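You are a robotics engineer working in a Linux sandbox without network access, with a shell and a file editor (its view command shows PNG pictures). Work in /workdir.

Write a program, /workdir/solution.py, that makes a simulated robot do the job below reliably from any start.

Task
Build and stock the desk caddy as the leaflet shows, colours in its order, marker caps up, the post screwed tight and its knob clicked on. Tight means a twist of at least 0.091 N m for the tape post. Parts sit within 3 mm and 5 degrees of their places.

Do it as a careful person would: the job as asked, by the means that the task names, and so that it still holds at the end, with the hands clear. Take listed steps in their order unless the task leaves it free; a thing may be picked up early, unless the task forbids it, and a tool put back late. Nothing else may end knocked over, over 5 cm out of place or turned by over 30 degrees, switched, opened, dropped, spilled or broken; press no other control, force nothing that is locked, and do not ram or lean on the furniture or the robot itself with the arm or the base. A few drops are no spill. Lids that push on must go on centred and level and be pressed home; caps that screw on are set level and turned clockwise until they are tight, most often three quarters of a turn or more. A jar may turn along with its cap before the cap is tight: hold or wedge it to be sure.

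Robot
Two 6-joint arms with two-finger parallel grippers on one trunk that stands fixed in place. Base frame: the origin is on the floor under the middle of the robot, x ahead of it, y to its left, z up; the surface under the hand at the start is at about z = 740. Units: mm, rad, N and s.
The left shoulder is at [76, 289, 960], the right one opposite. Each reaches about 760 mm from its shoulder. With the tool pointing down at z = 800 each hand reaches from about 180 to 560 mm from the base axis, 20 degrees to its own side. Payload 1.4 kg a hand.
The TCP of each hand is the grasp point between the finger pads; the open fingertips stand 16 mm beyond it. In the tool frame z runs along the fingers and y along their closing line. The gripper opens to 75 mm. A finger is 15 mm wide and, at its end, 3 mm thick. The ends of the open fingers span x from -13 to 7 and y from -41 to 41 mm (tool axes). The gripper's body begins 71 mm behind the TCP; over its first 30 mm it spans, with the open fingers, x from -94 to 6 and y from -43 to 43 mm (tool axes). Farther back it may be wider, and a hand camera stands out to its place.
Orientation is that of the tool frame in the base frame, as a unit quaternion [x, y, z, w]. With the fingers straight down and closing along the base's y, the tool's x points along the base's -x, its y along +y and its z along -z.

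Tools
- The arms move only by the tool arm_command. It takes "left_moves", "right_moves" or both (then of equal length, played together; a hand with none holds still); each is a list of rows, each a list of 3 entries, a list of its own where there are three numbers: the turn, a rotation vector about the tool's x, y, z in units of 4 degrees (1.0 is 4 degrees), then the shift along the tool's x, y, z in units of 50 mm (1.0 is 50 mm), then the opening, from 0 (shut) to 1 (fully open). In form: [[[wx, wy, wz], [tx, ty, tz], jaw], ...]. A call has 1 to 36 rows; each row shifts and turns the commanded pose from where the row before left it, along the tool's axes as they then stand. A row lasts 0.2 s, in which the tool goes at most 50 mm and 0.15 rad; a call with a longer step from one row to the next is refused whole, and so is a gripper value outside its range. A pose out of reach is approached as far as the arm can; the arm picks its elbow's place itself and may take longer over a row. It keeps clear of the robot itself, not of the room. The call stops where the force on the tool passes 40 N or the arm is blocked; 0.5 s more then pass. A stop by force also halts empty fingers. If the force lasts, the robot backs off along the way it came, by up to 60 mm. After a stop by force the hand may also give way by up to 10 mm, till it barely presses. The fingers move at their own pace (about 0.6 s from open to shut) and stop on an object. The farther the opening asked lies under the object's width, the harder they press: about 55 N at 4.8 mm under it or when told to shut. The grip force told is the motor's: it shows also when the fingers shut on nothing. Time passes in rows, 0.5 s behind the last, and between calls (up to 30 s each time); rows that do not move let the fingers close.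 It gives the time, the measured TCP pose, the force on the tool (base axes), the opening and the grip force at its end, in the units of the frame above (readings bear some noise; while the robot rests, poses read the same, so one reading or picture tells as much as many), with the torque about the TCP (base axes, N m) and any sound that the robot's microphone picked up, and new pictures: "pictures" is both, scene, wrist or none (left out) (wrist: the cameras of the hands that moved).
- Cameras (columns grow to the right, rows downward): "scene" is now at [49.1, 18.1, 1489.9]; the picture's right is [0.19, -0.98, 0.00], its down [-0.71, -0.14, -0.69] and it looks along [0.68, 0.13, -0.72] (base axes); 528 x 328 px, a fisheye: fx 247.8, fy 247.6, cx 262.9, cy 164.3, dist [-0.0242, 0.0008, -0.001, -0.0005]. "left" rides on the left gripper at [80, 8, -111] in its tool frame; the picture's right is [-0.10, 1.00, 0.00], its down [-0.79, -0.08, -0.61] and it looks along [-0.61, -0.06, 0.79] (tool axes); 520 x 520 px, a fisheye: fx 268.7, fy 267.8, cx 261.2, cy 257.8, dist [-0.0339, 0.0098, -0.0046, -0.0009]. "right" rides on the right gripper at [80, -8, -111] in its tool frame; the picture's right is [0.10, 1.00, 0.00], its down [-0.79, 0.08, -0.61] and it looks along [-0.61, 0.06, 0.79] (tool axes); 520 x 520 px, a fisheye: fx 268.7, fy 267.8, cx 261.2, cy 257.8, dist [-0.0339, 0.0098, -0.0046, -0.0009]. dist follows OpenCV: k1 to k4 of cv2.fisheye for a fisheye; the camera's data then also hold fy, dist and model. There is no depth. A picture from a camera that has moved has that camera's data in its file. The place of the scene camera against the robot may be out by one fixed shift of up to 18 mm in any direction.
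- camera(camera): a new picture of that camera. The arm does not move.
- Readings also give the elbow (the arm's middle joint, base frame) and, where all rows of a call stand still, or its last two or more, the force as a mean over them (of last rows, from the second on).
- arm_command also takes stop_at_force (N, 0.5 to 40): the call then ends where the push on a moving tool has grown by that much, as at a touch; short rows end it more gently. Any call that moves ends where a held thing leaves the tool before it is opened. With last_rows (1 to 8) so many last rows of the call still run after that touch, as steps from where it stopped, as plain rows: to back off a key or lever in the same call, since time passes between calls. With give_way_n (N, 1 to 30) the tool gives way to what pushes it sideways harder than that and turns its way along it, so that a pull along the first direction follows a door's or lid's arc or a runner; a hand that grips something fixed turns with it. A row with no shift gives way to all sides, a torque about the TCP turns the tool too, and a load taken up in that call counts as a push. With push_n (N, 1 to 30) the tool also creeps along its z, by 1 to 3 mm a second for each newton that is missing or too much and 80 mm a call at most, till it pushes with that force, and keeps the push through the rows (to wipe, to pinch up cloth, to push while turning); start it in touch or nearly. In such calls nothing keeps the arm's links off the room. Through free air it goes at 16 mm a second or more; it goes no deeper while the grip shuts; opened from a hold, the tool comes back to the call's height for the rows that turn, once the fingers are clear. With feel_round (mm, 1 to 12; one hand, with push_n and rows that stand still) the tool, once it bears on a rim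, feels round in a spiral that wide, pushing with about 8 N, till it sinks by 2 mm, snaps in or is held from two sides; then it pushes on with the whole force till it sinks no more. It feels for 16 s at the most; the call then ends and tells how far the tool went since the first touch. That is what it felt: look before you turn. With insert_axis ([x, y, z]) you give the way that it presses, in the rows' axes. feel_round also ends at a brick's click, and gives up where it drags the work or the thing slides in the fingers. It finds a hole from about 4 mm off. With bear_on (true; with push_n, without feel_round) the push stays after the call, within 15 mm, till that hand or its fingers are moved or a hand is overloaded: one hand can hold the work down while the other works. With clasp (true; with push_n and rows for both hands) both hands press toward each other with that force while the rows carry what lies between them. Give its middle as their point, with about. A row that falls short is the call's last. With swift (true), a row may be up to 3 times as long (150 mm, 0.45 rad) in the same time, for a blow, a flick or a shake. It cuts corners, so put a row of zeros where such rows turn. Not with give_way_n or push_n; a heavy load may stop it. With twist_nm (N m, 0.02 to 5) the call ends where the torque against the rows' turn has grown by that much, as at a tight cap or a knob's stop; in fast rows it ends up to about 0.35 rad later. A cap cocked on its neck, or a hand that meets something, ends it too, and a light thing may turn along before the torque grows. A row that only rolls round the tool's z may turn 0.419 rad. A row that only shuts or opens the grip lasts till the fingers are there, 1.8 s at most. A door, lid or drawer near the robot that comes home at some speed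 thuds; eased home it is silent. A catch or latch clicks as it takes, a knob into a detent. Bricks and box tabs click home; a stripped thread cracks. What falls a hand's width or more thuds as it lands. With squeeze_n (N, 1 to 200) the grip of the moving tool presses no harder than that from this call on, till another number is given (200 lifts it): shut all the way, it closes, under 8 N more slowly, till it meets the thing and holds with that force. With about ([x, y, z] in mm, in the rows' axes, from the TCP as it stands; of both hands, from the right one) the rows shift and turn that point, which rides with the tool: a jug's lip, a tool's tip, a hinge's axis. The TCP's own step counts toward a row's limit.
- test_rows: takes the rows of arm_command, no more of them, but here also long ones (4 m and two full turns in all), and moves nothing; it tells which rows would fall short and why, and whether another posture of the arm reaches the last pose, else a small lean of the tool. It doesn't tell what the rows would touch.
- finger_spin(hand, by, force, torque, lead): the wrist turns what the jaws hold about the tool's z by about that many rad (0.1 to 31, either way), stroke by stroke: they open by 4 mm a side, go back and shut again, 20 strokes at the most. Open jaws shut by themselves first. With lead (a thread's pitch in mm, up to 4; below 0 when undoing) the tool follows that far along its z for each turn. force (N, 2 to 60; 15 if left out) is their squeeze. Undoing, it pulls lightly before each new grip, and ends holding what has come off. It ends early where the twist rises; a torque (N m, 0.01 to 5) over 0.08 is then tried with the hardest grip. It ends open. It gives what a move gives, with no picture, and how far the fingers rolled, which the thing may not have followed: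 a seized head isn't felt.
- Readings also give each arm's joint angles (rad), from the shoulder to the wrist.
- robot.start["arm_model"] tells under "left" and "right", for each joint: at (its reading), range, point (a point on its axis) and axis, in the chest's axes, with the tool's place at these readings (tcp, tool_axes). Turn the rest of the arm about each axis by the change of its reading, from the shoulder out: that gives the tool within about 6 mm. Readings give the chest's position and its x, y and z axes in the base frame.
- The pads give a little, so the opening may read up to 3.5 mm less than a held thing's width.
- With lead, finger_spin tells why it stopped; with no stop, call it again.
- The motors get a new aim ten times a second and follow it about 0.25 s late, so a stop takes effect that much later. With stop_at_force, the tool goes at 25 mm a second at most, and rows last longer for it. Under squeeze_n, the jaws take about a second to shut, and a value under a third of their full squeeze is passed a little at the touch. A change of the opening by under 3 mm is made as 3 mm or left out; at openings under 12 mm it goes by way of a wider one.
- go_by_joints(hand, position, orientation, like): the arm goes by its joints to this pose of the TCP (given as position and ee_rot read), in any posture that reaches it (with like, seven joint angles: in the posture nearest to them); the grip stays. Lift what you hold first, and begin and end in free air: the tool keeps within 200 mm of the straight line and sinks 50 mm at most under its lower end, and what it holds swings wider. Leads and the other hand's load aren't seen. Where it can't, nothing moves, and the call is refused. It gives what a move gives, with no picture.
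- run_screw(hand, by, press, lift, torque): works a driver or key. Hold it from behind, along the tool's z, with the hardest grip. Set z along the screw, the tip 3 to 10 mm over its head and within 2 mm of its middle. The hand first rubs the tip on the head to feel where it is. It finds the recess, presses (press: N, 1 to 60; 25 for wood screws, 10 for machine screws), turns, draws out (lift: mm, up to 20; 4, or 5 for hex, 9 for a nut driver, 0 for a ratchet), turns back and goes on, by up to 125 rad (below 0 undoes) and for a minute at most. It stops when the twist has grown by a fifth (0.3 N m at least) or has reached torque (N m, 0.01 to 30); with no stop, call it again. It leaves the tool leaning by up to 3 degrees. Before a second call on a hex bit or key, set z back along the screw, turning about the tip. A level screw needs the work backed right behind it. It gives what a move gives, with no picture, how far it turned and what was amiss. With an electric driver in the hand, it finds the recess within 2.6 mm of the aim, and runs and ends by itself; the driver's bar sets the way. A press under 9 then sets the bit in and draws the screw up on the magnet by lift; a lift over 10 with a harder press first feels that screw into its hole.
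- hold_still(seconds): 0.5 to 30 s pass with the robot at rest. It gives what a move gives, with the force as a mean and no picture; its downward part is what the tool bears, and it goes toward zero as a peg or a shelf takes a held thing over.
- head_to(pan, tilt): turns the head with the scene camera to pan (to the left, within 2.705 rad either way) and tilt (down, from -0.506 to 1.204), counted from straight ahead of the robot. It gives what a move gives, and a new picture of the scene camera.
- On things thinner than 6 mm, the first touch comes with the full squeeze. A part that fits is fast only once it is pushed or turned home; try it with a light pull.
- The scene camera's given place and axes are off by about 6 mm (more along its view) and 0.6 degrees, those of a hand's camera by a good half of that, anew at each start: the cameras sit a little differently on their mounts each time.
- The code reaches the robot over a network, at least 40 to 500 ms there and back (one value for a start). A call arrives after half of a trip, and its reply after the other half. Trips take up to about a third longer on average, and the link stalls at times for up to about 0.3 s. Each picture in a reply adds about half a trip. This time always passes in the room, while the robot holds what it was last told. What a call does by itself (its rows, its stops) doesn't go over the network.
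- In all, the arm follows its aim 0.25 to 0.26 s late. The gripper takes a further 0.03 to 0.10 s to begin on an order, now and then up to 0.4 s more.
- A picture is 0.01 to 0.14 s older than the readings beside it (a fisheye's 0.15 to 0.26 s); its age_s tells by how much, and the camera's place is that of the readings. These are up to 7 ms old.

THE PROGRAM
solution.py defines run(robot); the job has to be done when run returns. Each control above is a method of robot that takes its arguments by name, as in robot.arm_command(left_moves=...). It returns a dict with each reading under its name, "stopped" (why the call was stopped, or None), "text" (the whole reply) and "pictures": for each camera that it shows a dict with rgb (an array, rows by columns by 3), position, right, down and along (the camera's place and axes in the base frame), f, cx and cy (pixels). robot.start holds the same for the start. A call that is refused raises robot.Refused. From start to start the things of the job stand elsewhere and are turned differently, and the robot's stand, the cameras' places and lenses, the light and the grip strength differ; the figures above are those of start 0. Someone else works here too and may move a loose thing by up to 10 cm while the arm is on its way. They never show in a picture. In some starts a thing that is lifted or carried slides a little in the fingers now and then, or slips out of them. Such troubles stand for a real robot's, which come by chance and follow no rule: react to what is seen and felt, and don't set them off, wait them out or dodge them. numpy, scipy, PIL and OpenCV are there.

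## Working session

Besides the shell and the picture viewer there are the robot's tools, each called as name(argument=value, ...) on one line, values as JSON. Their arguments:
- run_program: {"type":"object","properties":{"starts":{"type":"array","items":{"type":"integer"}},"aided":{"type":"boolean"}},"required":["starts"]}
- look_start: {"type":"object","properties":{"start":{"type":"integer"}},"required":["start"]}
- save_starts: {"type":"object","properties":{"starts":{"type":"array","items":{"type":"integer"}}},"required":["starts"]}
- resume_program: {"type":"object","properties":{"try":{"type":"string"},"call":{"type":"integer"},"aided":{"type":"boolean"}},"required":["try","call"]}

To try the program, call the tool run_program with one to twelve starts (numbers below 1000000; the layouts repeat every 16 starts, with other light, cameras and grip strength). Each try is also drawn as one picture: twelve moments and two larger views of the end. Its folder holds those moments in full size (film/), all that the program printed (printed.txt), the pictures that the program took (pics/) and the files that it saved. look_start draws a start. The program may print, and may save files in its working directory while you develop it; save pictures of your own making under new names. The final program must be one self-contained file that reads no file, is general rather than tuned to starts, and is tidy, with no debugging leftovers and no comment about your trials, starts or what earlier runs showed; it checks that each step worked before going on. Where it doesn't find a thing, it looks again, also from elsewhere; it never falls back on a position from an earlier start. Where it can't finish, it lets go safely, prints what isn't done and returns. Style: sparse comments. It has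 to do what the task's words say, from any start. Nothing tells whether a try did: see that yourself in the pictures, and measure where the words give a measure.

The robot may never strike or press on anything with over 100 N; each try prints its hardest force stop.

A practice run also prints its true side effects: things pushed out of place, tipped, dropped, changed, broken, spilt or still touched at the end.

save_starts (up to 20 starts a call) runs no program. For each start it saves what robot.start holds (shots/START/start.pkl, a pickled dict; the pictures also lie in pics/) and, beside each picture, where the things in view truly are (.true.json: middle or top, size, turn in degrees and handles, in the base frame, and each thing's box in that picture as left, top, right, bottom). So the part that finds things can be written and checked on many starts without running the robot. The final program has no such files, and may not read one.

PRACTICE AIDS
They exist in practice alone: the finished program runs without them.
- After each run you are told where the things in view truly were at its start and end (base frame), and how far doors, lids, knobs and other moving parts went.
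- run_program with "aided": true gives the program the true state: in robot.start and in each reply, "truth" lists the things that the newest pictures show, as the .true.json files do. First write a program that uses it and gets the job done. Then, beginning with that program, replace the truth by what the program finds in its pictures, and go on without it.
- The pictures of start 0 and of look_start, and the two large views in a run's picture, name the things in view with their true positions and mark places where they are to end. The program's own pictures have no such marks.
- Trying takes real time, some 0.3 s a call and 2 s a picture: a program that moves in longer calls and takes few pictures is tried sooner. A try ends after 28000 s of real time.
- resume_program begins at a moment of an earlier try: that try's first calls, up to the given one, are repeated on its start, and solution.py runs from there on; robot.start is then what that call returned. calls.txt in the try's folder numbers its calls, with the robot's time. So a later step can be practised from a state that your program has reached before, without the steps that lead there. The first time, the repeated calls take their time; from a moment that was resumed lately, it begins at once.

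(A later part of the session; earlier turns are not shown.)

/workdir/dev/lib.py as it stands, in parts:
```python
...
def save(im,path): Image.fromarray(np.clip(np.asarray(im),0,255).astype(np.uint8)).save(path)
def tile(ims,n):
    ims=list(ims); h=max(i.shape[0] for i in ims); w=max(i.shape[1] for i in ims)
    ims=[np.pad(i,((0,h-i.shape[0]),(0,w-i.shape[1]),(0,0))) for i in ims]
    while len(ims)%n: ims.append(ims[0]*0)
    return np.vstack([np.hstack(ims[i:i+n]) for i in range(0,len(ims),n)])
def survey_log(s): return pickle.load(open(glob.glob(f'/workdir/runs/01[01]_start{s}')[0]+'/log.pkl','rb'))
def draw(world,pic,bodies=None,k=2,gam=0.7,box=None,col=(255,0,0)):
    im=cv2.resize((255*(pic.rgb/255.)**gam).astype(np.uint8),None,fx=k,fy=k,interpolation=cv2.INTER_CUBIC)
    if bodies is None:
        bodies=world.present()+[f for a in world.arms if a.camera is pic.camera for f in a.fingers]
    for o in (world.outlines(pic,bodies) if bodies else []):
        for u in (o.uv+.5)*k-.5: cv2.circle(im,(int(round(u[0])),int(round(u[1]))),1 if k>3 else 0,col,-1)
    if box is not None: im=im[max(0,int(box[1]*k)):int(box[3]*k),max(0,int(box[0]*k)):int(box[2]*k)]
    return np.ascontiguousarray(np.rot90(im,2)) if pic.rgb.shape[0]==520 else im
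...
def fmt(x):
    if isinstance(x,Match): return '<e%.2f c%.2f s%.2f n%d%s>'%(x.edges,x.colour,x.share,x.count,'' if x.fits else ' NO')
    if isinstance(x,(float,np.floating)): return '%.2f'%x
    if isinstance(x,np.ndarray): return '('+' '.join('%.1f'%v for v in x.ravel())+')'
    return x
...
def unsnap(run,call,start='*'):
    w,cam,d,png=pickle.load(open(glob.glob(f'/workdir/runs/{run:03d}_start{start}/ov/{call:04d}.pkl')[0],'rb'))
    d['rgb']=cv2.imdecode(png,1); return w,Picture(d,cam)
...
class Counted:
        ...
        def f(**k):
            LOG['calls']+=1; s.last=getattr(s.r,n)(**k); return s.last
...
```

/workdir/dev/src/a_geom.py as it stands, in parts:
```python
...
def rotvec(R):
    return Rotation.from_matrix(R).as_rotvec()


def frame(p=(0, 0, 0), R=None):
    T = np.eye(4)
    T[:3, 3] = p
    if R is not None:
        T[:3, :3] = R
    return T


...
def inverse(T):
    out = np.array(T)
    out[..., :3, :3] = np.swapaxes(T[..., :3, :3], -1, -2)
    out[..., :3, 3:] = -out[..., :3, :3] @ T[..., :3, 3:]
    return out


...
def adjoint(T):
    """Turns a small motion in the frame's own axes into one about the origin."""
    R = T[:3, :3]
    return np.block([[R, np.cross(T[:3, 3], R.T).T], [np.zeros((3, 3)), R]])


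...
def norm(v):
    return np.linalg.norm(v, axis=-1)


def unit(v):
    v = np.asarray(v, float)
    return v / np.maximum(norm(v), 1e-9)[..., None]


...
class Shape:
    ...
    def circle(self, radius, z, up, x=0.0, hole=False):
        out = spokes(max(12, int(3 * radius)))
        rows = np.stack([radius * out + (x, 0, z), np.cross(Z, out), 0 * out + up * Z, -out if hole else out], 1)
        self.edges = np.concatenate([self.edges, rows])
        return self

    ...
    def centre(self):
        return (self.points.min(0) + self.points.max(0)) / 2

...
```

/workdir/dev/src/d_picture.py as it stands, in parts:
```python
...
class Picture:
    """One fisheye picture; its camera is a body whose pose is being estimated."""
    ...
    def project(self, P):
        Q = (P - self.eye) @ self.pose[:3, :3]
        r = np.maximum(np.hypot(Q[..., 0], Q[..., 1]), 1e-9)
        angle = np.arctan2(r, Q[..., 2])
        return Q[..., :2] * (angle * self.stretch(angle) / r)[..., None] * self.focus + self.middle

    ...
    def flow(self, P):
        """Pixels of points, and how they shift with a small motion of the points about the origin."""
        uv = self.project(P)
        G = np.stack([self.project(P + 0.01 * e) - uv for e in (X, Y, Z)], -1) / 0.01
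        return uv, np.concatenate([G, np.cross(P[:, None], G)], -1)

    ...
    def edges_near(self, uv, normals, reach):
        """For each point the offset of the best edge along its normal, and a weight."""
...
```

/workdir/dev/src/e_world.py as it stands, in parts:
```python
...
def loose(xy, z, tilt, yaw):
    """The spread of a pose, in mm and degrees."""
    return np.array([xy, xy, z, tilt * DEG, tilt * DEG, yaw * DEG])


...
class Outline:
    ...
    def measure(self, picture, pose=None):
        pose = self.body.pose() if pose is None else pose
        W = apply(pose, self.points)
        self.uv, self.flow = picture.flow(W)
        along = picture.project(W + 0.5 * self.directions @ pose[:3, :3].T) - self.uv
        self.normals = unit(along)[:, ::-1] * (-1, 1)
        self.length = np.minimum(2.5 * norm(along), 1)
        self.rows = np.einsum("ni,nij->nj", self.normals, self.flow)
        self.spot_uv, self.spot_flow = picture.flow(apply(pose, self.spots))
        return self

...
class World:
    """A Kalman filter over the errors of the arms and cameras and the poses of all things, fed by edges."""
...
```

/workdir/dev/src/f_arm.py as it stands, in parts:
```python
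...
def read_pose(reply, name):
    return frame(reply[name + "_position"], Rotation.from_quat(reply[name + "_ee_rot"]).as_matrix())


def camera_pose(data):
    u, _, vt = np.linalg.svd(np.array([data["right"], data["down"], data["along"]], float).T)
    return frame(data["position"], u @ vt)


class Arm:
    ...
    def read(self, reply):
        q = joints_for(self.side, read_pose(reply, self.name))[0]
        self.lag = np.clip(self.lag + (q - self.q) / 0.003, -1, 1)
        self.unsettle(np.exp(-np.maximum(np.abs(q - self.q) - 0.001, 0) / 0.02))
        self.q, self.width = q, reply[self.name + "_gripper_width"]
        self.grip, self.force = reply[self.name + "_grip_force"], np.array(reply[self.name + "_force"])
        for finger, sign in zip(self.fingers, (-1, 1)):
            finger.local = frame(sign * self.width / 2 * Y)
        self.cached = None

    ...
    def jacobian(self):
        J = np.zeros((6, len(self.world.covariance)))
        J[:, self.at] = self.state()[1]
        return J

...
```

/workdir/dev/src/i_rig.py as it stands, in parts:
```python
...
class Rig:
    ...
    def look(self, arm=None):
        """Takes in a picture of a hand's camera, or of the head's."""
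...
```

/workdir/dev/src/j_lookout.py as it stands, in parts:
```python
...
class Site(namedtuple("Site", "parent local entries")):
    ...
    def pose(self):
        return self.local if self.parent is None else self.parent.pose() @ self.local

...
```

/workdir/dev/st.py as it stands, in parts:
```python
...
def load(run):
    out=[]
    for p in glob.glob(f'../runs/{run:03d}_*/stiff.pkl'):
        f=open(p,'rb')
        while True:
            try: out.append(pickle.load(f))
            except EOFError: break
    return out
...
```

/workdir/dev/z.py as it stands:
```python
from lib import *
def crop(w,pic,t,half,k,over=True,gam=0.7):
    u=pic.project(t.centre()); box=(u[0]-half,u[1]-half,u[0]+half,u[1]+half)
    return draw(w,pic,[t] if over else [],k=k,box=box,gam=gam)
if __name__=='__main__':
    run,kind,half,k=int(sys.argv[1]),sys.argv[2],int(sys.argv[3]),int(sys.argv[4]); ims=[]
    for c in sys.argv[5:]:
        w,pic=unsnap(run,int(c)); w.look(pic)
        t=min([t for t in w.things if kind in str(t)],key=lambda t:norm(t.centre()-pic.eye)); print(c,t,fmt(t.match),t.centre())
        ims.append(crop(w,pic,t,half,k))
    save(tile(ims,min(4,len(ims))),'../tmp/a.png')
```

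View /workdir/tmp/a.png

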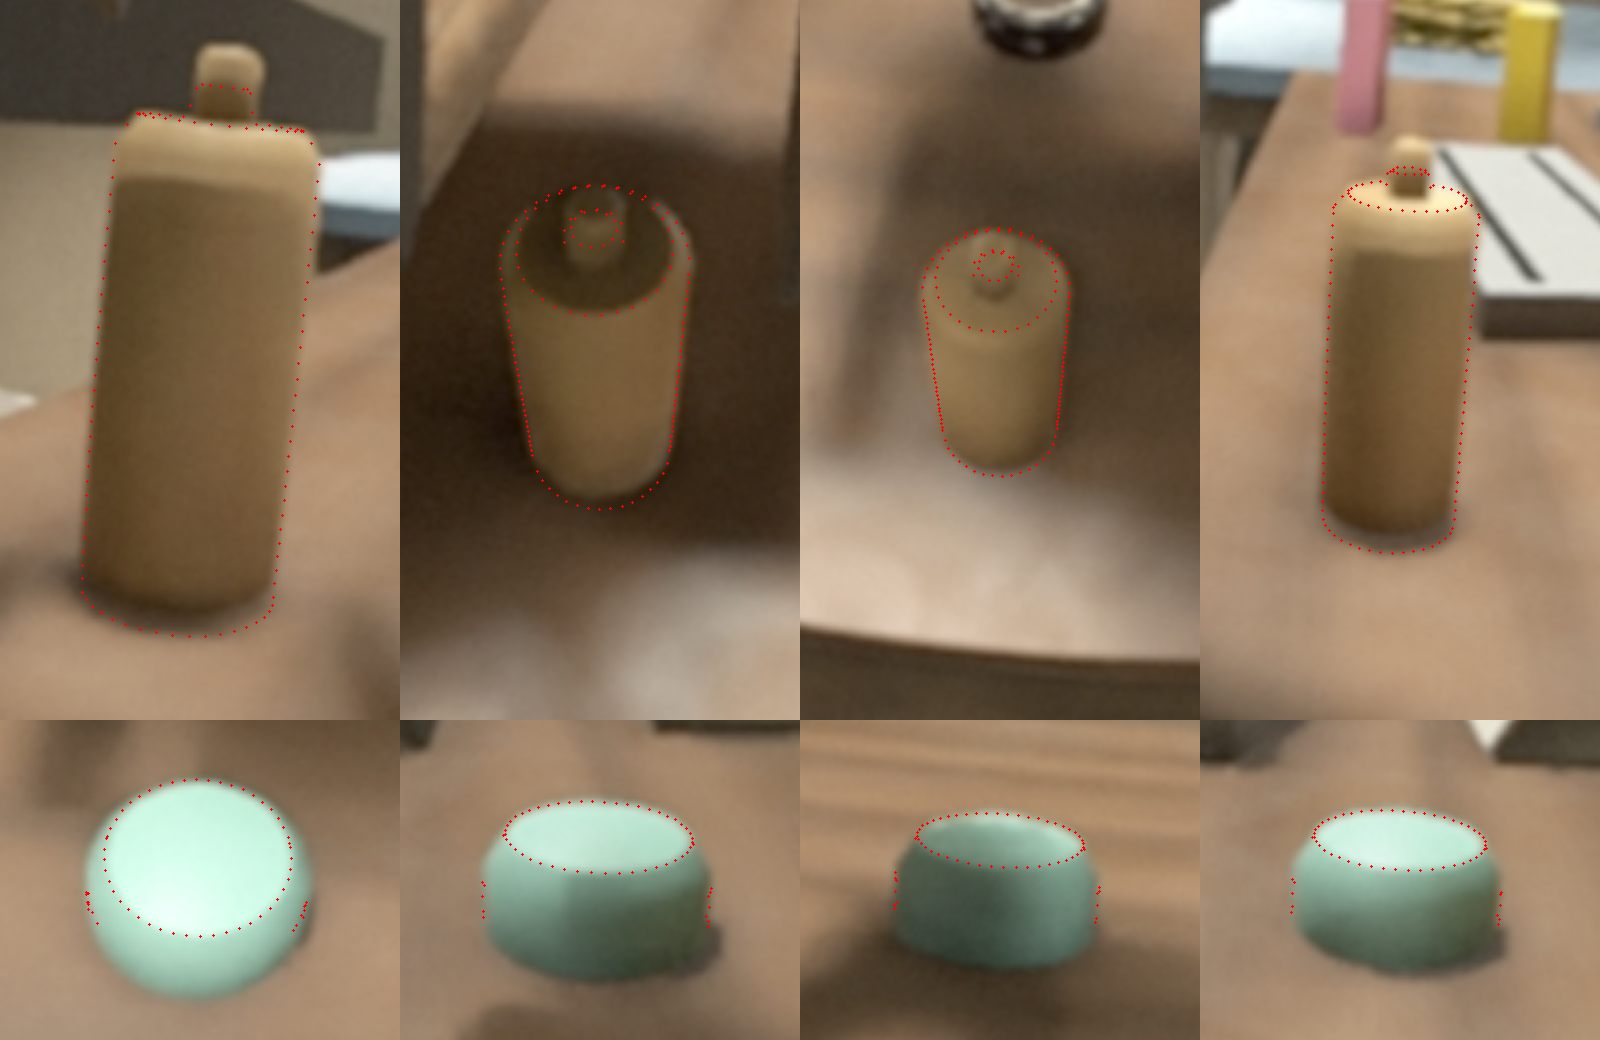

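```bash
cd /workdir/dev; cat > m4.py <<'E'
from z import *
for c in (211,213,229,237,249,259):
    w,pic=unsnap(19,c); w.look(pic)
    T={'base':(464,97),'red marker':(496,-200),'blue marker':(513,-110),'green marker':(504,-155),'yellow memo':(339,230),'pink memo':(255,282),'purple roll':(345,-190),'orange roll':(413,-197),'black roll':(397,-118),'white roll':(299,-321)}
    A=np.array([t.centre()[:2] for t in w.things if str(t) in T]); B=np.array([T[str(t)] for t in w.things if str(t) in T],float)
    a,b=A-A.mean(0),B-B.mean(0); z=(a@[1,1j]).conj()@(b@[1,1j])/(a**2).sum()
    r=b@[1,1j]-z*(a@[1,1j])
    arm=w.arms[1]; J=arm.jacobian(); J=adjoint(frame(-arm.pose()[:3,3]))@J; S=J@w.covariance@J.T
    print(c,'scale %.4f rot %.2f'%(abs(z),np.degrees(np.angle(z))),'res',np.abs(r).round(1),'tcp sd',np.sqrt(np.diag(S))[:3])
    print('    ',[(str(t),fmt(t.match)) for t in w.things if t.match])
print((arm.errors/DEG).reshape(5,6)); print(arm.errors[STAND]); print((w.arms[0].errors/DEG).reshape(5,6))
for a in w.arms: print(a.camera.local[:3,3],np.sqrt(np.diag(w.covariance[a.camera.at,a.camera.at]))[:3])
E
python m4.py
```

```text
211 scale 0.9967 rot -0.15 res [0.6 0.2 1.4 1.1 0.7 1.9 0.9 2.2 1.4 0.9] tcp sd [2.24 2.07 0.41]
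     [('base', '<e0.99 c0.94 s0.21 n164>'), ('post', '<e0.55 c0.27 s0.88 n107>'), ('purple roll', '<e0.96 c0.76 s0.85 n122>'), ('orange roll', '<e0.95 c0.90 s1.00 n146>'), ('white roll', '<e0.90 c0.76 s1.00 n145>'), ('black roll', '<e0.89 c0.12 s0.95 n139>'), ('long rack', '<e0.99 c0.94 s0.21 n141>'), ('marker rack', '<e0.96 c0.50 s0.30 n77>')]
213 scale 0.9966 rot -0.16 res [0.5 0.2 1.3 1.  0.6 1.9 0.9 2.1 1.4 0.9] tcp sd [2.24 2.07 0.38]
     [('base', '<e0.98 c0.50 s0.12 n97>'), ('post', '<e0.56 c0.30 s0.88 n107>'), ('purple roll', '<e0.95 c0.78 s0.94 n135>'), ('orange roll', '<e0.95 c0.90 s1.00 n146>'), ('white roll', '<e0.92 c0.76 s1.00 n144>'), ('black roll', '<e0.88 c0.07 s1.00 n146>'), ('long rack', '<e0.99 c0.86 s0.17 n110>'), ('marker rack', '<e1.00 c0.50 s0.13 n32>')]
229 scale 0.9964 rot -0.09 res [0.7 0.1 1.  0.7 0.6 1.6 1.  2.  1.2 0.8] tcp sd [1.55 1.55 0.17]
     [('leaflet', '<e0.97 c0.89 s0.15 n133>'), ('base', '<e0.88 c0.50 s0.44 n345>'), ('plate', '<e0.36 c0.50 s0.21 n34>'), ('post', '<e0.61 c0.05 s0.90 n118>'), ('yellow memo', '<e0.95 c0.95 s0.74 n104>'), ('pink memo', '<e0.36 c0.79 s0.96 n135>'), ('purple roll', '<e0.20 c0.50 s0.07 n10 NO>'), ('black roll', '<e0.59 c0.10 s0.40 n59>'), ('long rack', '<e0.84 c0.50 s1.00 n574>'), ('long wall', '<e0.64 c0.50 s0.12 n43>'), ('long wall', '<e0.51 c0.50 s0.16 n61>'), ('cross rack', '<e0.32 c0.50 s0.53 n151 NO>'), ('cross wall', '<e0.24 c0.50 s0.40 n78 NO>'), ('cross wall', '<e0.75 c0.50 s0.30 n58>'), ('cross wall', '<e0.59 c0.50 s0.30 n58>'), ('cross wall', '<e0.69 c0.11 s0.48 n94>')]
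237 scale 0.9968 rot -0.07 res [0.6 0.1 0.7 0.5 0.3 1.2 0.8 1.5 0.8 0.6] tcp sd [1.62 1.55 0.2 ]
     [('leaflet', '<e0.68 c0.79 s0.36 n317>'), ('base', '<e0.79 c0.94 s0.46 n357>'), ('plate', '<e0.43 c0.50 s0.09 n23>'), ('post', '<e0.73 c0.02 s0.97 n136>'), ('yellow memo', '<e0.78 c0.63 s0.80 n132>'), ('pink memo', '<e0.57 c0.94 s1.00 n165>'), ('purple roll', '<e0.84 c0.70 s1.00 n146>'), ('orange roll', '<e0.88 c0.91 s1.00 n147>'), ('black roll', '<e0.66 c0.01 s1.00 n147>'), ('long rack', '<e0.92 c0.93 s0.76 n503>'), ('long wall', '<e0.29 c0.50 s0.11 n47 NO>'), ('long wall', '<e0.44 c0.50 s0.08 n34>'), ('cross rack', '<e0.27 c0.50 s0.58 n166 NO>'), ('cross wall', '<e0.84 c0.14 s0.27 n56>'), ('marker rack', '<e0.94 c0.92 s0.58 n148>'), ('red marker', '<e0.94 c0.50 s0.15 n17>'), ('green marker', '<e0.63 c0.73 s0.73 n82>'), ('blue marker', '<e0.74 c0.63 s0.73 n82>')]
249 scale 0.9968 rot 0.03 res [0.6 0.1 0.6 0.4 0.2 0.9 0.7 1.  0.7 0.4] tcp sd [1.75 1.53 0.14]
     [('leaflet', '<e0.45 c0.70 s0.24 n214>'), ('base', '<e0.91 c0.50 s0.30 n198>'), ('post', '<e0.79 c0.01 s0.46 n60>'), ('yellow memo', '<e0.85 c0.79 s0.75 n53>'), ('pink memo', '<e0.81 c0.65 s0.66 n47>'), ('purple roll', '<e0.89 c0.69 s1.00 n146>'), ('orange roll', '<e0.84 c0.84 s1.00 n146>'), ('white roll', '<e0.67 c0.65 s0.64 n91>'), ('black roll', '<e0.71 c0.00 s1.00 n147>'), ('long rack', '<e0.92 c0.50 s1.00 n574>'), ('long wall', '<e0.44 c0.50 s0.11 n47>'), ('long wall', '<e0.50 c0.50 s0.15 n46>'), ('cross rack', '<e0.48 c0.50 s0.42 n120>'), ('cross wall', '<e0.48 c0.50 s0.17 n25>'), ('cross wall', '<e0.70 c0.50 s0.07 n10>'), ('cross wall', '<e0.76 c0.12 s0.33 n55>'), ('marker rack', '<e0.86 c0.50 s0.87 n222>'), ('red marker', '<e0.48 c0.59 s0.71 n79>'), ('green marker', '<e0.78 c0.60 s0.55 n63>'), ('blue marker',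 '<e0.80 c0.71 s0.40 n45>')]
259 scale 0.9968 rot 0.03 res [0.6 0.1 0.6 0.3 0.2 0.8 0.7 0.9 0.7 0.3] tcp sd [2.14 1.92 0.23]
     [('leaflet', '<e0.42 c0.00 s0.55 n388 NO>'), ('base', '<e0.73 c0.50 s0.14 n56>'), ('post', '<e0.79 c0.07 s0.90 n119>'), ('knob', '<e0.56 c0.77 s1.00 n84>'), ('pink memo', '<e0.61 c0.66 s0.25 n18>'), ('purple roll', '<e0.74 c0.02 s1.00 n148>'), ('orange roll', '<e0.76 c0.77 s1.00 n148>'), ('white roll', '<e0.65 c0.50 s0.33 n49>'), ('black roll', '<e0.44 c0.00 s0.86 n126 NO>'), ('long rack', '<e0.72 c0.50 s0.84 n279>'), ('cross rack', '<e0.58 c0.50 s0.18 n52>'), ('cross wall', '<e0.42 c0.50 s0.24 n24>'), ('cross wall', '<e0.62 c0.50 s0.30 n30>'), ('cross wall', '<e0.07 c0.50 s0.28 n28 NO>'), ('marker rack', '<e0.64 c0.50 s0.70 n178>'), ('red marker', '<e0.10 c0.51 s0.37 n41 NO>'), ('green marker', '<e0.43 c0.75 s0.38 n42>'), ('blue marker', '<e0.61 c0.55 s0.37 n41>')]
[[   0.75    1.42   -0.31    2.9     1.53    1.32]
 [   0.      0.01    0.11    0.6     2.02   -0.01]
 [  -0.14   -0.01    0.07    0.     -0.05    0.01]
 [1244.95 -153.07  229.26    0.4    -0.96    0.  ]
 [  -0.08    0.01   -0.03   -0.15   -0.12    0.02]]
[21.73 -2.67  4.    0.01 -0.02  0.  ]
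[[  -0.2    -0.19    0.41    3.1    -0.42   -2.74]
 [   0.      0.06   -0.09    0.4     0.21   -0.02]
 [  -0.13   -0.04   -0.04   -0.07   -0.06   -0.03]
 [1198.23  145.79 -275.26    0.14   -0.31   -0.  ]
 [  -0.      0.      0.     -0.      0.02    0.  ]]
[  79.98    9.58 -113.38] [0.08 0.19 0.25]
[  79.69  -10.05 -103.84] [0.06 0.13 0.15]
```

```bash
cd /workdir/dev; cat > m5.py <<'E'
from lib import *
D=[]
for s in range(16,32):
    L=survey_log(s); start=L[-1][2]; w=World(); arms={h:Arm(w,h,start) for h in ('left','right')}; m0={h:a.camera.local.copy() for h,a in arms.items()}
    for tag,cmd,r in L[2:6]:
        for a in arms.values(): a.read(r)
        for h,d in r.get('pictures',{}).items(): w.look(Picture(d,arms[h].camera))
    for h,a in arms.items():
        d=np.r_[a.camera.local[:3,3]-m0[h][:3,3],rotvec(a.camera.local[:3,:3]@m0[h][:3,:3].T)/DEG]; D.append(np.r_[d,m0[h][:3,3]])
        print(s,h[0],d,m0[h][:3,3],[fmt(f.match) for f in a.fingers] if a.fingers[0].match else '')
D=np.array(D); print(D.mean(0),D.std(0))
E
python m5.py
```

```text
16 l [-0.64 -0.87  0.88  0.48  0.58  0.02] [  79.74    8.79 -110.48] ['<e0.43 c0.50 s0.92 n69>', '<e0.70 c0.50 s0.89 n67>']
16 r [-1.16 -3.23  5.2  -0.01 -0.02  0.28] [  80.69   -7.67 -111.13] ['<e0.69 c0.50 s0.89 n67>', '<e0.63 c0.50 s0.95 n71>']
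17 l [ 0.26  2.54  2.88  0.61  0.54 -0.43] [  79.11    8.34 -110.29] ['<e0.40 c0.50 s0.93 n70>', '<e0.66 c0.50 s0.89 n67>']
17 r [ 2.26  2.5  -4.   -0.68  0.24  0.29] [  80.1    -7.36 -111.28] ['<e0.67 c0.50 s0.89 n67>', '<e0.37 c0.50 s0.91 n68>']
18 l [ 4.02 -0.97  1.19 -0.2  -0.17 -0.96] [  79.39    7.22 -110.48] ['<e0.41 c0.50 s0.91 n68>', '<e0.60 c0.50 s0.89 n67>']
18 r [ 5.12  1.03  8.46 -0.43  0.13  0.17] [  79.45   -8.35 -111.15] ['<e0.64 c0.50 s0.89 n67>', '<e0.44 c0.50 s0.91 n68>']
19 l [-0.48 -2.94  1.87  0.23  0.27 -0.22] [  79.22    8.66 -110.37] ['<e0.63 c0.50 s0.91 n68>', '<e0.67 c0.50 s0.89 n67>']
19 r [-1.31 -2.57  5.26 -0.22  0.4  -0.16] [  80.14   -7.17 -111.12] ['<e0.72 c0.50 s0.89 n67>', '<e0.44 c0.50 s0.93 n70>']
20 l [ 1.95  4.45  1.99  0.46  0.34 -0.31] [  79.25    7.6  -110.4 ] ['<e0.39 c0.50 s0.95 n71>', '<e0.67 c0.50 s0.89 n67>']
20 r [-1.48  3.7   4.54 -0.82  0.24  0.44] [  79.92   -7.59 -111.1 ] ['<e0.66 c0.50 s0.91 n68>', '<e0.41 c0.50 s0.91 n68>']
21 l [ 0.42 -0.05  0.97  0.42  0.67 -0.06] [  80.31    9.03 -110.53] ['<e0.42 c0.50 s0.92 n69>', '<e0.64 c0.50 s0.89 n67>']
21 r [ 3.44 -1.16  2.99  0.06  0.18  0.05] [  80.58   -7.66 -110.85] ['<e0.66 c0.50 s0.89 n67>', '<e0.67 c0.50 s0.92 n69>']
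22 l [ 1.19 -2.68  2.22  0.53  0.03 -0.49] [  79.67    8.74 -110.23] ['<e0.40 c0.50 s0.91 n68>', '<e0.61 c0.50 s0.89 n67>']
22 r [-2.51  0.69 -0.65  0.06 -0.37  0.4 ] [  80.49   -7.31 -111.35] ['<e0.43 c0.50 s0.89 n67>', '<e0.46 c0.50 s0.91 n68>']
23 l [ 2.06 -0.99  2.48 -0.02 -0.02 -0.88] [  79.07    7.68 -110.55] ['<e0.41 c0.50 s0.91 n68>', '<e0.58 c0.50 s0.89 n67>']
23 r [ 1.46  0.14  1.03 -0.37  0.07  0.69] [  79.61   -7.87 -111.15] ['<e0.63 c0.50 s0.89 n67>', '<e0.47 c0.50 s0.91 n68>']
24 l [-7.41  1.31  7.86  0.38  0.56 -0.23] [  81.73    6.99 -110.51] ['<e0.61 c0.50 s0.93 n70>', '<e0.69 c0.50 s0.89 n67>']
24 r [-3.69  0.14  8.91 -0.01 -0.57 -0.02] [  80.59   -8.61 -110.99] ['<e0.37 c0.50 s0.89 n67>', '<e0.26 c0.50 s0.93 n70 NO>']
25 l [-3.    2.06 -0.09  0.55  0.28 -0.42] [  81.03    8.56 -110.53] ['<e0.39 c0.50 s0.93 n70>', '<e0.61 c0.50 s0.89 n67>']
25 r [-0.3  -0.96  5.56 -0.15  0.17 -0.06] [  80.59   -7.73 -110.85] ['<e0.67 c0.50 s0.89 n67>', '<e0.64 c0.50 s0.92 n69>']
26 l [ 2.27 -0.57 -0.79 -0.46  0.41 -0.86] [  80.96    7.12 -110.79] ['<e0.41 c0.50 s0.91 n68>', '<e0.46 c0.50 s0.89 n67>']
26 r [ 0.42 -1.01  1.66 -0.27 -0.06 -0.12] [  80.79   -8.03 -110.86] ['<e0.54 c0.50 s0.89 n67>', '<e0.38 c0.50 s0.92 n69>']
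27 l [ 2.24  1.08 -0.46 -0.21  0.2   0.13] [  79.5     6.89 -109.34] ['<e0.62 c0.50 s0.92 n69>', '<e0.69 c0.50 s0.89 n67>']
27 r [-0.03 -0.64  5.13 -0.03  0.12 -0.13] [  80.01   -8.23 -110.79] ['<e0.64 c0.50 s0.89 n67>', '<e0.70 c0.50 s0.92 n69>']
28 l [ 2.27 -0.34  2.09  0.06 -0.43 -0.74] [  79.43    8.92 -110.54] ['<e0.38 c0.50 s0.92 n69>', '<e0.57 c0.50 s0.89 n67>']
28 r [-1.19 -1.14 -2.22 -0.4  -0.17  0.01] [  80.46   -7.56 -110.73] ['<e0.43 c0.50 s0.89 n67>', '<e0.43 c0.50 s0.92 n69>']
29 l [ 1.24 -1.95 -0.1   0.05  0.15 -0.53] [  81.17    8.07 -110.6 ] ['<e0.47 c0.50 s0.91 n68>', '<e0.58 c0.50 s0.89 n67>']
29 r [-2.02  2.77  5.05 -0.35  0.04  0.56] [  80.79   -7.79 -110.99] ['<e0.60 c0.50 s0.89 n67>', '<e0.41 c0.50 s0.91 n68>']
30 l [ 4.62  1.73 -2.14  0.03  0.3  -0.1 ] [  78.53    8.22 -109.02] ['<e0.36 c0.50 s0.92 n69>', '<e0.75 c0.50 s0.89 n67>']
30 r [ 0.51 -0.28  6.78  0.04  0.07  0.  ] [  80.47   -7.4  -111.12] ['<e0.70 c0.50 s0.89 n67>', '<e0.59 c0.50 s0.92 n69>']
31 l [-4.5   0.99  4.14  0.04 -0.55 -0.09] [  80.22    9.26 -110.38] ['<e0.42 c0.50 s0.95 n71>', '<e0.42 c0.50 s0.89 n67>']
31 r [-0.57 -0.76 -1.54 -0.32  0.6   0.78] [  80.49   -7.13 -110.94] ['<e0.57 c0.50 s0.89 n67>', '<e0.44 c0.50 s0.91 n68>']
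[   0.17    0.06    2.41   -0.03    0.13   -0.09   80.11    0.21 -110.67] [2.65 1.87 3.18 0.35 0.31 0.43 0.72 7.95 0.49]
```

```bash
cd /workdir/dev; cat > m6.py <<'E'
from lib import *
ims=[]
for run,c in ((19,259),(19,229),(19,219)):
    w,pic=unsnap(run,c); w.look(pic); a=w.arms[1]; print(a.width)
    ims.append(draw(w,pic,a.fingers,k=5,box=(155,215,365,375),gam=0.5))
save(np.vstack([ims[0],ims[1][250:]]),'../tmp/a.png')
E
python m6.py
```

```text
74.8
37.8
25.8
```

View /workdir/tmp/a.png

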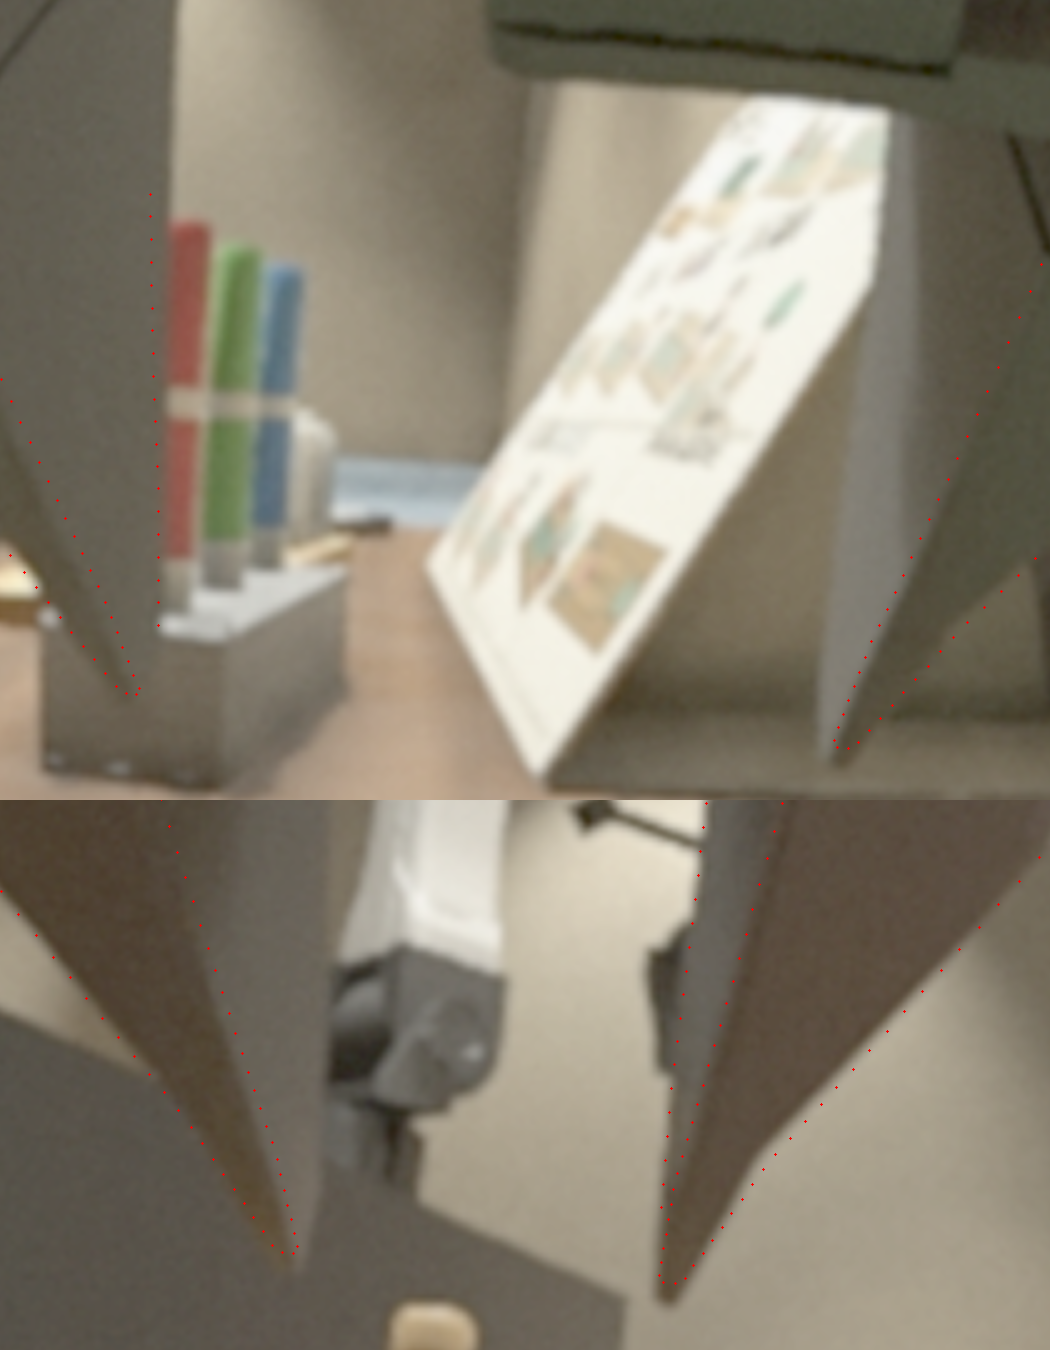

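```bash
cd /workdir; cat > solution.py <<'E'
import pickle
def run(robot):
    out=[]
    for jaw in (1,0.7,0.4,0.12,0):
        rows=[[[0,0,0],[0,0,0],jaw]]*5
        r=robot.arm_command(left_moves=rows,right_moves=rows,pictures='wrist'); out.append(r)
    pickle.dump(out,open('fingers.pkl','wb'))
E
```

```text
(no output)
```

run_program(starts=[16,18,21,30])

```text
start 16: the program ran to its end; ended at 10 s after 5 calls; force stops 0; side effects: none; picture: runs/020_start16/film.png
truly, at the start (base frame, mm): caddy base middle [405.0, -30.0, 753.0], turned -88.0 degrees; long caddy wall middle [249.0, -31.0, 772.0], turned -103.0 degrees; long caddy wall middle [290.0, -40.0, 772.0], turned -103.0 degrees; caddy cross wall middle [461.0, 276.0, 777.0], turned -4.0 degrees; caddy cross wall middle [459.0, 238.0, 777.0], turned -4.0 degrees; caddy cross wall middle [456.0, 200.0, 777.0], turned -4.0 degrees; caddy cross wall middle [454.0, 162.0, 777.0], turned -4.0 degrees; marker plate middle [402.0, 345.0, 748.0], turned 175.0 degrees; red felt marker middle [480.0, -366.0, 805.0], turned -90.0 degrees; blue felt marker middle [480.0, -274.0, 805.0], turned -90.0 degrees; green felt marker middle [480.0, -320.0, 805.0], turned -90.0 degrees; yellow memo block middle [327.0, -243.0, 779.0], turned 116.0 degrees; pink memo block middle [298.0, 149.0, 779.0], turned -121.0 degrees; purple tape roll middle [396.0, -462.0, 747.0], turned 147.0 degrees; orange tape roll middle [396.0, -242.0, 747.0], turned -128.0 degrees; black tape roll middle [314.0, -467.0, 747.0], turned 156.0 degrees
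truly, at the end (base frame, mm): caddy base middle [405.0, -30.0, 753.0], turned -88.0 degrees; long caddy wall middle [249.0, -31.0, 772.0], turned -103.0 degrees; long caddy wall middle [290.0, -40.0, 772.0], turned -103.0 degrees; caddy cross wall middle [461.0, 276.0, 777.0], turned -4.0 degrees; caddy cross wall middle [459.0, 238.0, 777.0], turned -4.0 degrees; caddy cross wall middle [456.0, 200.0, 777.0], turned -4.0 degrees; caddy cross wall middle [454.0, 162.0, 777.0], turned -4.0 degrees; marker plate middle [402.0, 345.0, 748.0], turned 175.0 degrees; red felt marker middle [480.0, -366.0, 805.0], turned -90.0 degrees; blue felt marker middle [480.0, -274.0, 805.0], turned -90.0 degrees; green felt marker middle [480.0, -320.0, 805.0], turned -90.0 degrees; yellow memo block middle [327.0, -243.0, 779.0], turned 116.0 degrees; pink memo block middle [298.0, 149.0, 779.0], turned -121.0 degrees; purple tape roll middle [396.0, -462.0, 747.0], turned 147.0 degrees; orange tape roll middle [396.0, -242.0, 747.0], turned -128.0 degrees; black tape roll middle [314.0, -467.0, 747.0], turned 156.0 degrees

start 18: the program ran to its end; ended at 11 s after 5 calls; force stops 0; side effects: none; picture: runs/020_start18/film.png
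truly, at the start (base frame, mm): caddy base middle [425.0, -135.0, 753.0], turned -87.0 degrees; long caddy wall middle [258.0, -142.0, 772.0], turned -106.0 degrees; long caddy wall middle [299.0, -154.0, 772.0], turned -106.0 degrees; caddy cross wall middle [443.0, 231.0, 777.0], turned -2.0 degrees; caddy cross wall middle [441.0, 193.0, 777.0], turned -2.0 degrees; caddy cross wall middle [439.0, 155.0, 777.0], turned -2.0 degrees; caddy cross wall middle [438.0, 117.0, 777.0], turned -2.0 degrees; marker plate middle [264.0, 151.0, 748.0], turned 106.0 degrees; red felt marker middle [438.0, -428.0, 805.0], turned -93.0 degrees; blue felt marker middle [443.0, -336.0, 805.0], turned -93.0 degrees; green felt marker middle [440.0, -382.0, 805.0], turned -93.0 degrees; yellow memo block middle [268.0, 318.0, 779.0], turned 156.0 degrees; pink memo block middle [536.0, 304.0, 779.0], turned 8.0 degrees; purple tape roll middle [210.0, -386.0, 747.0], turned -43.0 degrees; orange tape roll middle [281.0, -314.0, 747.0], turned 179.0 degrees; black tape roll middle [300.0, -515.0, 747.0], turned -139.0 degrees
truly, at the end (base frame, mm): caddy base middle [425.0, -135.0, 753.0], turned -87.0 degrees; long caddy wall middle [258.0, -142.0, 772.0], turned -106.0 degrees; long caddy wall middle [299.0, -154.0, 772.0], turned -106.0 degrees; caddy cross wall middle [443.0, 231.0, 777.0], turned -2.0 degrees; caddy cross wall middle [441.0, 193.0, 777.0], turned -2.0 degrees; caddy cross wall middle [439.0, 155.0, 777.0], turned -2.0 degrees; caddy cross wall middle [438.0, 117.0, 777.0], turned -2.0 degrees; marker plate middle [264.0, 151.0, 748.0], turned 106.0 degrees; red felt marker middle [438.0, -428.0, 805.0], turned -93.0 degrees; blue felt marker middle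 [443.0, -336.0, 805.0], turned -93.0 degrees; green felt marker middle [440.0, -382.0, 805.0], turned -93.0 degrees; yellow memo block middle [268.0, 318.0, 779.0], turned 156.0 degrees; pink memo block middle [536.0, 304.0, 779.0], turned 8.0 degrees; purple tape roll middle [210.0, -386.0, 747.0], turned -43.0 degrees; orange tape roll middle [281.0, -314.0, 747.0], turned 179.0 degrees; black tape roll middle [300.0, -515.0, 747.0], turned -139.0 degrees

start 21: the program ran to its end; ended at 9 s after 5 calls; force stops 0; side effects: none; picture: runs/020_start21/film.png
truly, at the start (base frame, mm): caddy base middle [487.0, 33.0, 753.0], turned -83.0 degrees; long caddy wall middle [317.0, 101.0, 772.0], turned -96.0 degrees; long caddy wall middle [359.0, 96.0, 772.0], turned -96.0 degrees; caddy cross wall middle [560.0, 366.0, 777.0], turned 10.0 degrees; caddy cross wall middle [566.0, 328.0, 777.0], turned 10.0 degrees; caddy cross wall middle [573.0, 291.0, 777.0], turned 10.0 degrees; caddy cross wall middle [579.0, 254.0, 777.0], turned 10.0 degrees; marker plate middle [389.0, 292.0, 748.0], turned 51.0 degrees; red felt marker middle [411.0, -251.0, 805.0], turned -103.0 degrees; blue felt marker middle [432.0, -161.0, 805.0], turned -103.0 degrees; green felt marker middle [422.0, -206.0, 805.0], turned -103.0 degrees; yellow memo block middle [298.0, 263.0, 779.0], turned 20.0 degrees; pink memo block middle [323.0, 394.0, 779.0], turned 65.0 degrees; purple tape roll middle [397.0, -329.0, 747.0], turned 179.0 degrees; orange tape roll middle [590.0, -306.0, 747.0], turned 111.0 degrees; black tape roll middle [315.0, -243.0, 747.0], turned -81.0 degrees
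truly, at the end (base frame, mm): caddy base middle [487.0, 33.0, 753.0], turned -83.0 degrees; long caddy wall middle [317.0, 101.0, 772.0], turned -96.0 degrees; long caddy wall middle [359.0, 96.0, 772.0], turned -96.0 degrees; caddy cross wall middle [560.0, 366.0, 777.0], turned 10.0 degrees; caddy cross wall middle [566.0, 328.0, 777.0], turned 10.0 degrees; caddy cross wall middle [573.0, 291.0, 777.0], turned 10.0 degrees; caddy cross wall middle [579.0, 254.0, 777.0], turned 10.0 degrees; marker plate middle [389.0, 292.0, 748.0], turned 51.0 degrees; red felt marker middle [411.0, -251.0, 805.0], turned -103.0 degrees; blue felt marker middle [432.0, -161.0, 805.0], turned -103.0 degrees; green felt marker middle [422.0, -206.0, 805.0], turned -103.0 degrees; yellow memo block middle [298.0, 263.0, 779.0], turned 20.0 degrees; pink memo block middle [323.0, 394.0, 779.0], turned 65.0 degrees; purple tape roll middle [397.0, -329.0, 747.0], turned 179.0 degrees; orange tape roll middle [590.0, -306.0, 747.0], turned 111.0 degrees; black tape roll middle [315.0, -243.0, 747.0], turned -81.0 degrees

start 30: the program ran to its end; ended at 10 s after 5 calls; force stops 0; side effects: none; picture: runs/020_start30/film.png
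truly, at the start (base frame, mm): caddy base middle [464.0, 97.0, 753.0], turned -101.0 degrees; long caddy wall middle [298.0, 74.0, 772.0], turned -85.0 degrees; long caddy wall middle [340.0, 77.0, 772.0], turned -85.0 degrees; caddy cross wall middle [519.0, 412.0, 777.0], turned -38.0 degrees; caddy cross wall middle [496.0, 382.0, 777.0], turned -38.0 degrees; caddy cross wall middle [473.0, 353.0, 777.0], turned -38.0 degrees; caddy cross wall middle [449.0, 323.0, 777.0], turned -38.0 degrees; marker plate middle [329.0, 405.0, 748.0], turned -171.0 degrees; red felt marker middle [496.0, -200.0, 805.0], turned -101.0 degrees; blue felt marker middle [513.0, -110.0, 805.0], turned -101.0 degrees; green felt marker middle [504.0, -155.0, 805.0], turned -101.0 degrees; yellow memo block middle [339.0, 230.0, 779.0], turned 161.0 degrees; pink memo block middle [255.0, 282.0, 779.0], turned 170.0 degrees; purple tape roll middle [345.0, -190.0, 747.0], turned 10.0 degrees; orange tape roll middle [413.0, -197.0, 747.0], turned -175.0 degrees; black tape roll middle [397.0, -118.0, 747.0], turned 152.0 degrees
truly, at the end (base frame, mm): caddy base middle [464.0, 97.0, 753.0], turned -101.0 degrees; long caddy wall middle [298.0, 74.0, 772.0], turned -85.0 degrees; long caddy wall middle [340.0, 77.0, 772.0], turned -85.0 degrees; caddy cross wall middle [519.0, 412.0, 777.0], turned -38.0 degrees; caddy cross wall middle [496.0, 382.0, 777.0], turned -38.0 degrees; caddy cross wall middle [473.0, 353.0, 777.0], turned -38.0 degrees; caddy cross wall middle [449.0, 323.0, 777.0], turned -38.0 degrees; marker plate middle [329.0, 405.0, 748.0], turned -171.0 degrees; red felt marker middle [496.0, -200.0, 805.0], turned -101.0 degrees; blue felt marker middle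 [513.0, -110.0, 805.0], turned -101.0 degrees; green felt marker middle [504.0, -155.0, 805.0], turned -101.0 degrees; yellow memo block middle [339.0, 230.0, 779.0], turned 161.0 degrees; pink memo block middle [255.0, 282.0, 779.0], turned 170.0 degrees; purple tape roll middle [345.0, -190.0, 747.0], turned 10.0 degrees; orange tape roll middle [413.0, -197.0, 747.0], turned -175.0 degrees; black tape roll middle [397.0, -118.0, 747.0], turned 152.0 degrees
```

```bash
cd /workdir; ls -d runs/02*; stat -c '%y %n' runs/020*/fingers.pkl runs/020*/solution.py
```

```text
runs/020_start16
runs/020_start18
runs/020_start21
runs/020_start30
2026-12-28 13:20:15.503232974 +0000 runs/020_start16/fingers.pkl
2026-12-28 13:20:17.223102387 +0000 runs/020_start18/fingers.pkl
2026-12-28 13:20:17.133463694 +0000 runs/020_start21/fingers.pkl
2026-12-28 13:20:17.407102396 +0000 runs/020_start30/fingers.pkl
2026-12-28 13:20:05.247759173 +0000 runs/020_start16/solution.py
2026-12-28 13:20:05.731633154 +0000 runs/020_start18/solution.py
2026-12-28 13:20:06.017833200 +0000 runs/020_start21/solution.py
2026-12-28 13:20:05.925917323 +0000 runs/020_start30/solution.py
```

```bash
cd /workdir/dev; cat > fing.py <<'E'
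from lib import *
class Cam:
    def __init__(s,m): s.m0=m; s.d=np.zeros(6)
    def pose(s): return frame(s.m0[:3,3]+s.d[:3],rot(s.d[3:],1.0)@s.m0[:3,:3])
shots=[]; cams=[]
def addcam(rs,h):
    c=Cam(inverse(read_pose(rs[0],h))@camera_pose(rs[0]['pictures'][h])); cams.append(c)
    for r in rs: shots.append((len(cams)-1,Picture(r['pictures'][h],c),r[h+'_gripper_width']))
for d in sorted(glob.glob('../runs/020*')):
    for h in ('left','right'): addcam(pickle.load(open(d+'/fingers.pkl','rb')),h)
for s in range(16,32):
    if s in (16,18,21,30): continue
    L=survey_log(s)
    for h in ('left','right'): addcam([r for _,_,r in L[2:5] if h in r.get('pictures',{})],h)
lines={'inner':[(5,0,16),(5,0,-2),(5,3.8,-53)],'outer':[(5,2.4,16),(5,7.5,-4),(5,24.2,-48)],'back':[(-3,0,16),(-13,0,4),(-34,1.6,-24),(-56,4,-50)]}
sizes=[len(v) for v in lines.values()]; V0=np.concatenate(list(lines.values())).astype(float); V=V0.copy()
segs=[(i,i+1) for k,n in enumerate(sizes) for i in range(sum(sizes[:k]),sum(sizes[:k+1])-1)]+[(0,3)]
W=[];Dd=[];sid=[]
for k,(a,b) in enumerate(segs):
    n=max(2,int(norm(V[a]-V[b])/2))
    for t in (np.arange(n)+.5)/n:
        w=np.zeros(len(V)); w[a],w[b]=1-t,t; W.append(w); d=np.zeros(len(V)); d[a],d[b]=-1,1; Dd.append(d); sid.append(k)
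W=np.array(W);Dd=np.array(Dd);sid=np.array(sid)
def pts(V,width):
    return np.r_[(W@V+width/2*Y),(W@V+width/2*Y)*(1,-1,1)],unit(np.r_[Dd@V,(Dd@V)*(1,-1,1)])
nv=V.size; N=nv+6*len(cams); pv=np.full(V.shape,3.0); pv[[0,1,6,7],1]=0.6; pv[[0,3,6],2]=0.3
prior=np.r_[pv.ravel(),np.tile(loose(2.6,2.6,.35,.35),len(cams))]
for it,reach in enumerate([6,6,5,4,4,3,3,2.5,2,2,2,2]):
    x=np.r_[(V-V0).ravel(),np.concatenate([c.d for c in cams])]; H=np.diag(prior**-2.); g=-x/prior**2; st=[[] for _ in segs]
    for ci,pic,width in shots:
        c=cams[ci]; pic.aim(); P,D=pts(V,width); uv,fl=pic.flow(P); nrm=unit(pic.project(P+.5*D)-uv)[:,::-1]*(-1,1)
        off,wt=pic.edges_near(uv,nrm,np.full(len(uv),float(reach))); S=np.r_[sid,sid]
        if width<20: wt=wt*np.isin(S,[2,3,7])
        for k in range(len(segs)): st[k]+=list(((np.abs(off)<.9)&(wt>.25))[S==k]) if width>20 else []
        wt=wt/(1+(off/(.3*reach))**2)**2*0.3
        G=np.einsum('ni,nij->nj',nrm,fl[:,:,:3]); Gm=G*np.r_[np.ones((len(W),3)),np.tile((1,-1,1),(len(W),1))]
        J=np.c_[(np.r_[W,W][:,:,None]*Gm[:,None]).reshape(len(P),-1),-G,-np.cross(P-pic.eye,G)]
        ix=np.r_[np.arange(nv),nv+6*ci+np.arange(6)]; H[np.ix_(ix,ix)]+=J.T@(J*wt[:,None]); g[ix]+=J.T@(wt*off)
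    dx=np.linalg.solve(H,g); V+=dx[:nv].reshape(-1,3)
    for c,d in zip(cams,dx[nv:].reshape(-1,6)): c.d+=d
print(V.round(1).tolist()); print([round(np.mean(s),2) for s in st]); C=np.array([c.d for c in cams])/loose(1,1,1,1); print(C.mean(0),C.std(0)); print(C[:8])
ims=[]
for k in (35,37):
    ci,pic,width=shots[k]; pic.aim(); im=cv2.resize((255*(pic.rgb/255.)**.5).astype(np.uint8),None,fx=4,fy=4,interpolation=cv2.INTER_CUBIC)
    for u in (pic.project(pts(V,width)[0])+.5)*4-.5: cv2.circle(im,(int(round(u[0])),int(round(u[1]))),1,(255,0,0),-1)
    ims.append(np.rot90(im[4*215:4*400,4*100:4*420] if k==35 else im[4*215:4*400,4*160:4*360],2))
save(np.hstack(ims),'../tmp/a.png')
E
python fing.py
```

```text
[[5.1, 0.1, 16.0], [7.0, 0.0, -1.9], [6.4, 3.4, -53.1], [6.2, 2.7, 16.0], [6.2, 7.6, -11.4], [6.5, 22.7, -48.6], [-3.2, 0.0, 16.0], [-15.4, 0.0, 3.3], [-37.3, 1.5, -21.2], [-59.5, 2.7, -47.0]]
[np.float64(0.53), np.float64(0.53), np.float64(0.68), np.float64(0.73), np.float64(0.75), np.float64(0.77), np.float64(0.52), np.float64(0.71)]
[ 0.05  0.04  0.09 -0.07  0.   -0.03] [1.84 1.14 2.47 0.14 0.11 0.12]
[[ 1.06 -1.34 -1.75 -0.27 -0.11  0.13]
 [-2.26 -0.13 -1.51 -0.02 -0.08 -0.01]
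 [ 1.32  0.97 -0.31 -0.07  0.05 -0.08]
 [ 0.76  0.22 -1.72 -0.06 -0.04 -0.09]
 [ 2.28 -0.25 -2.22 -0.27  0.05  0.09]
 [ 0.52  0.77  0.67  0.05  0.03  0.05]
 [ 0.22  0.06  0.61  0.05  0.07  0.15]
 [ 2.67 -0.67 -0.32 -0.07 -0.06 -0.1 ]]
```

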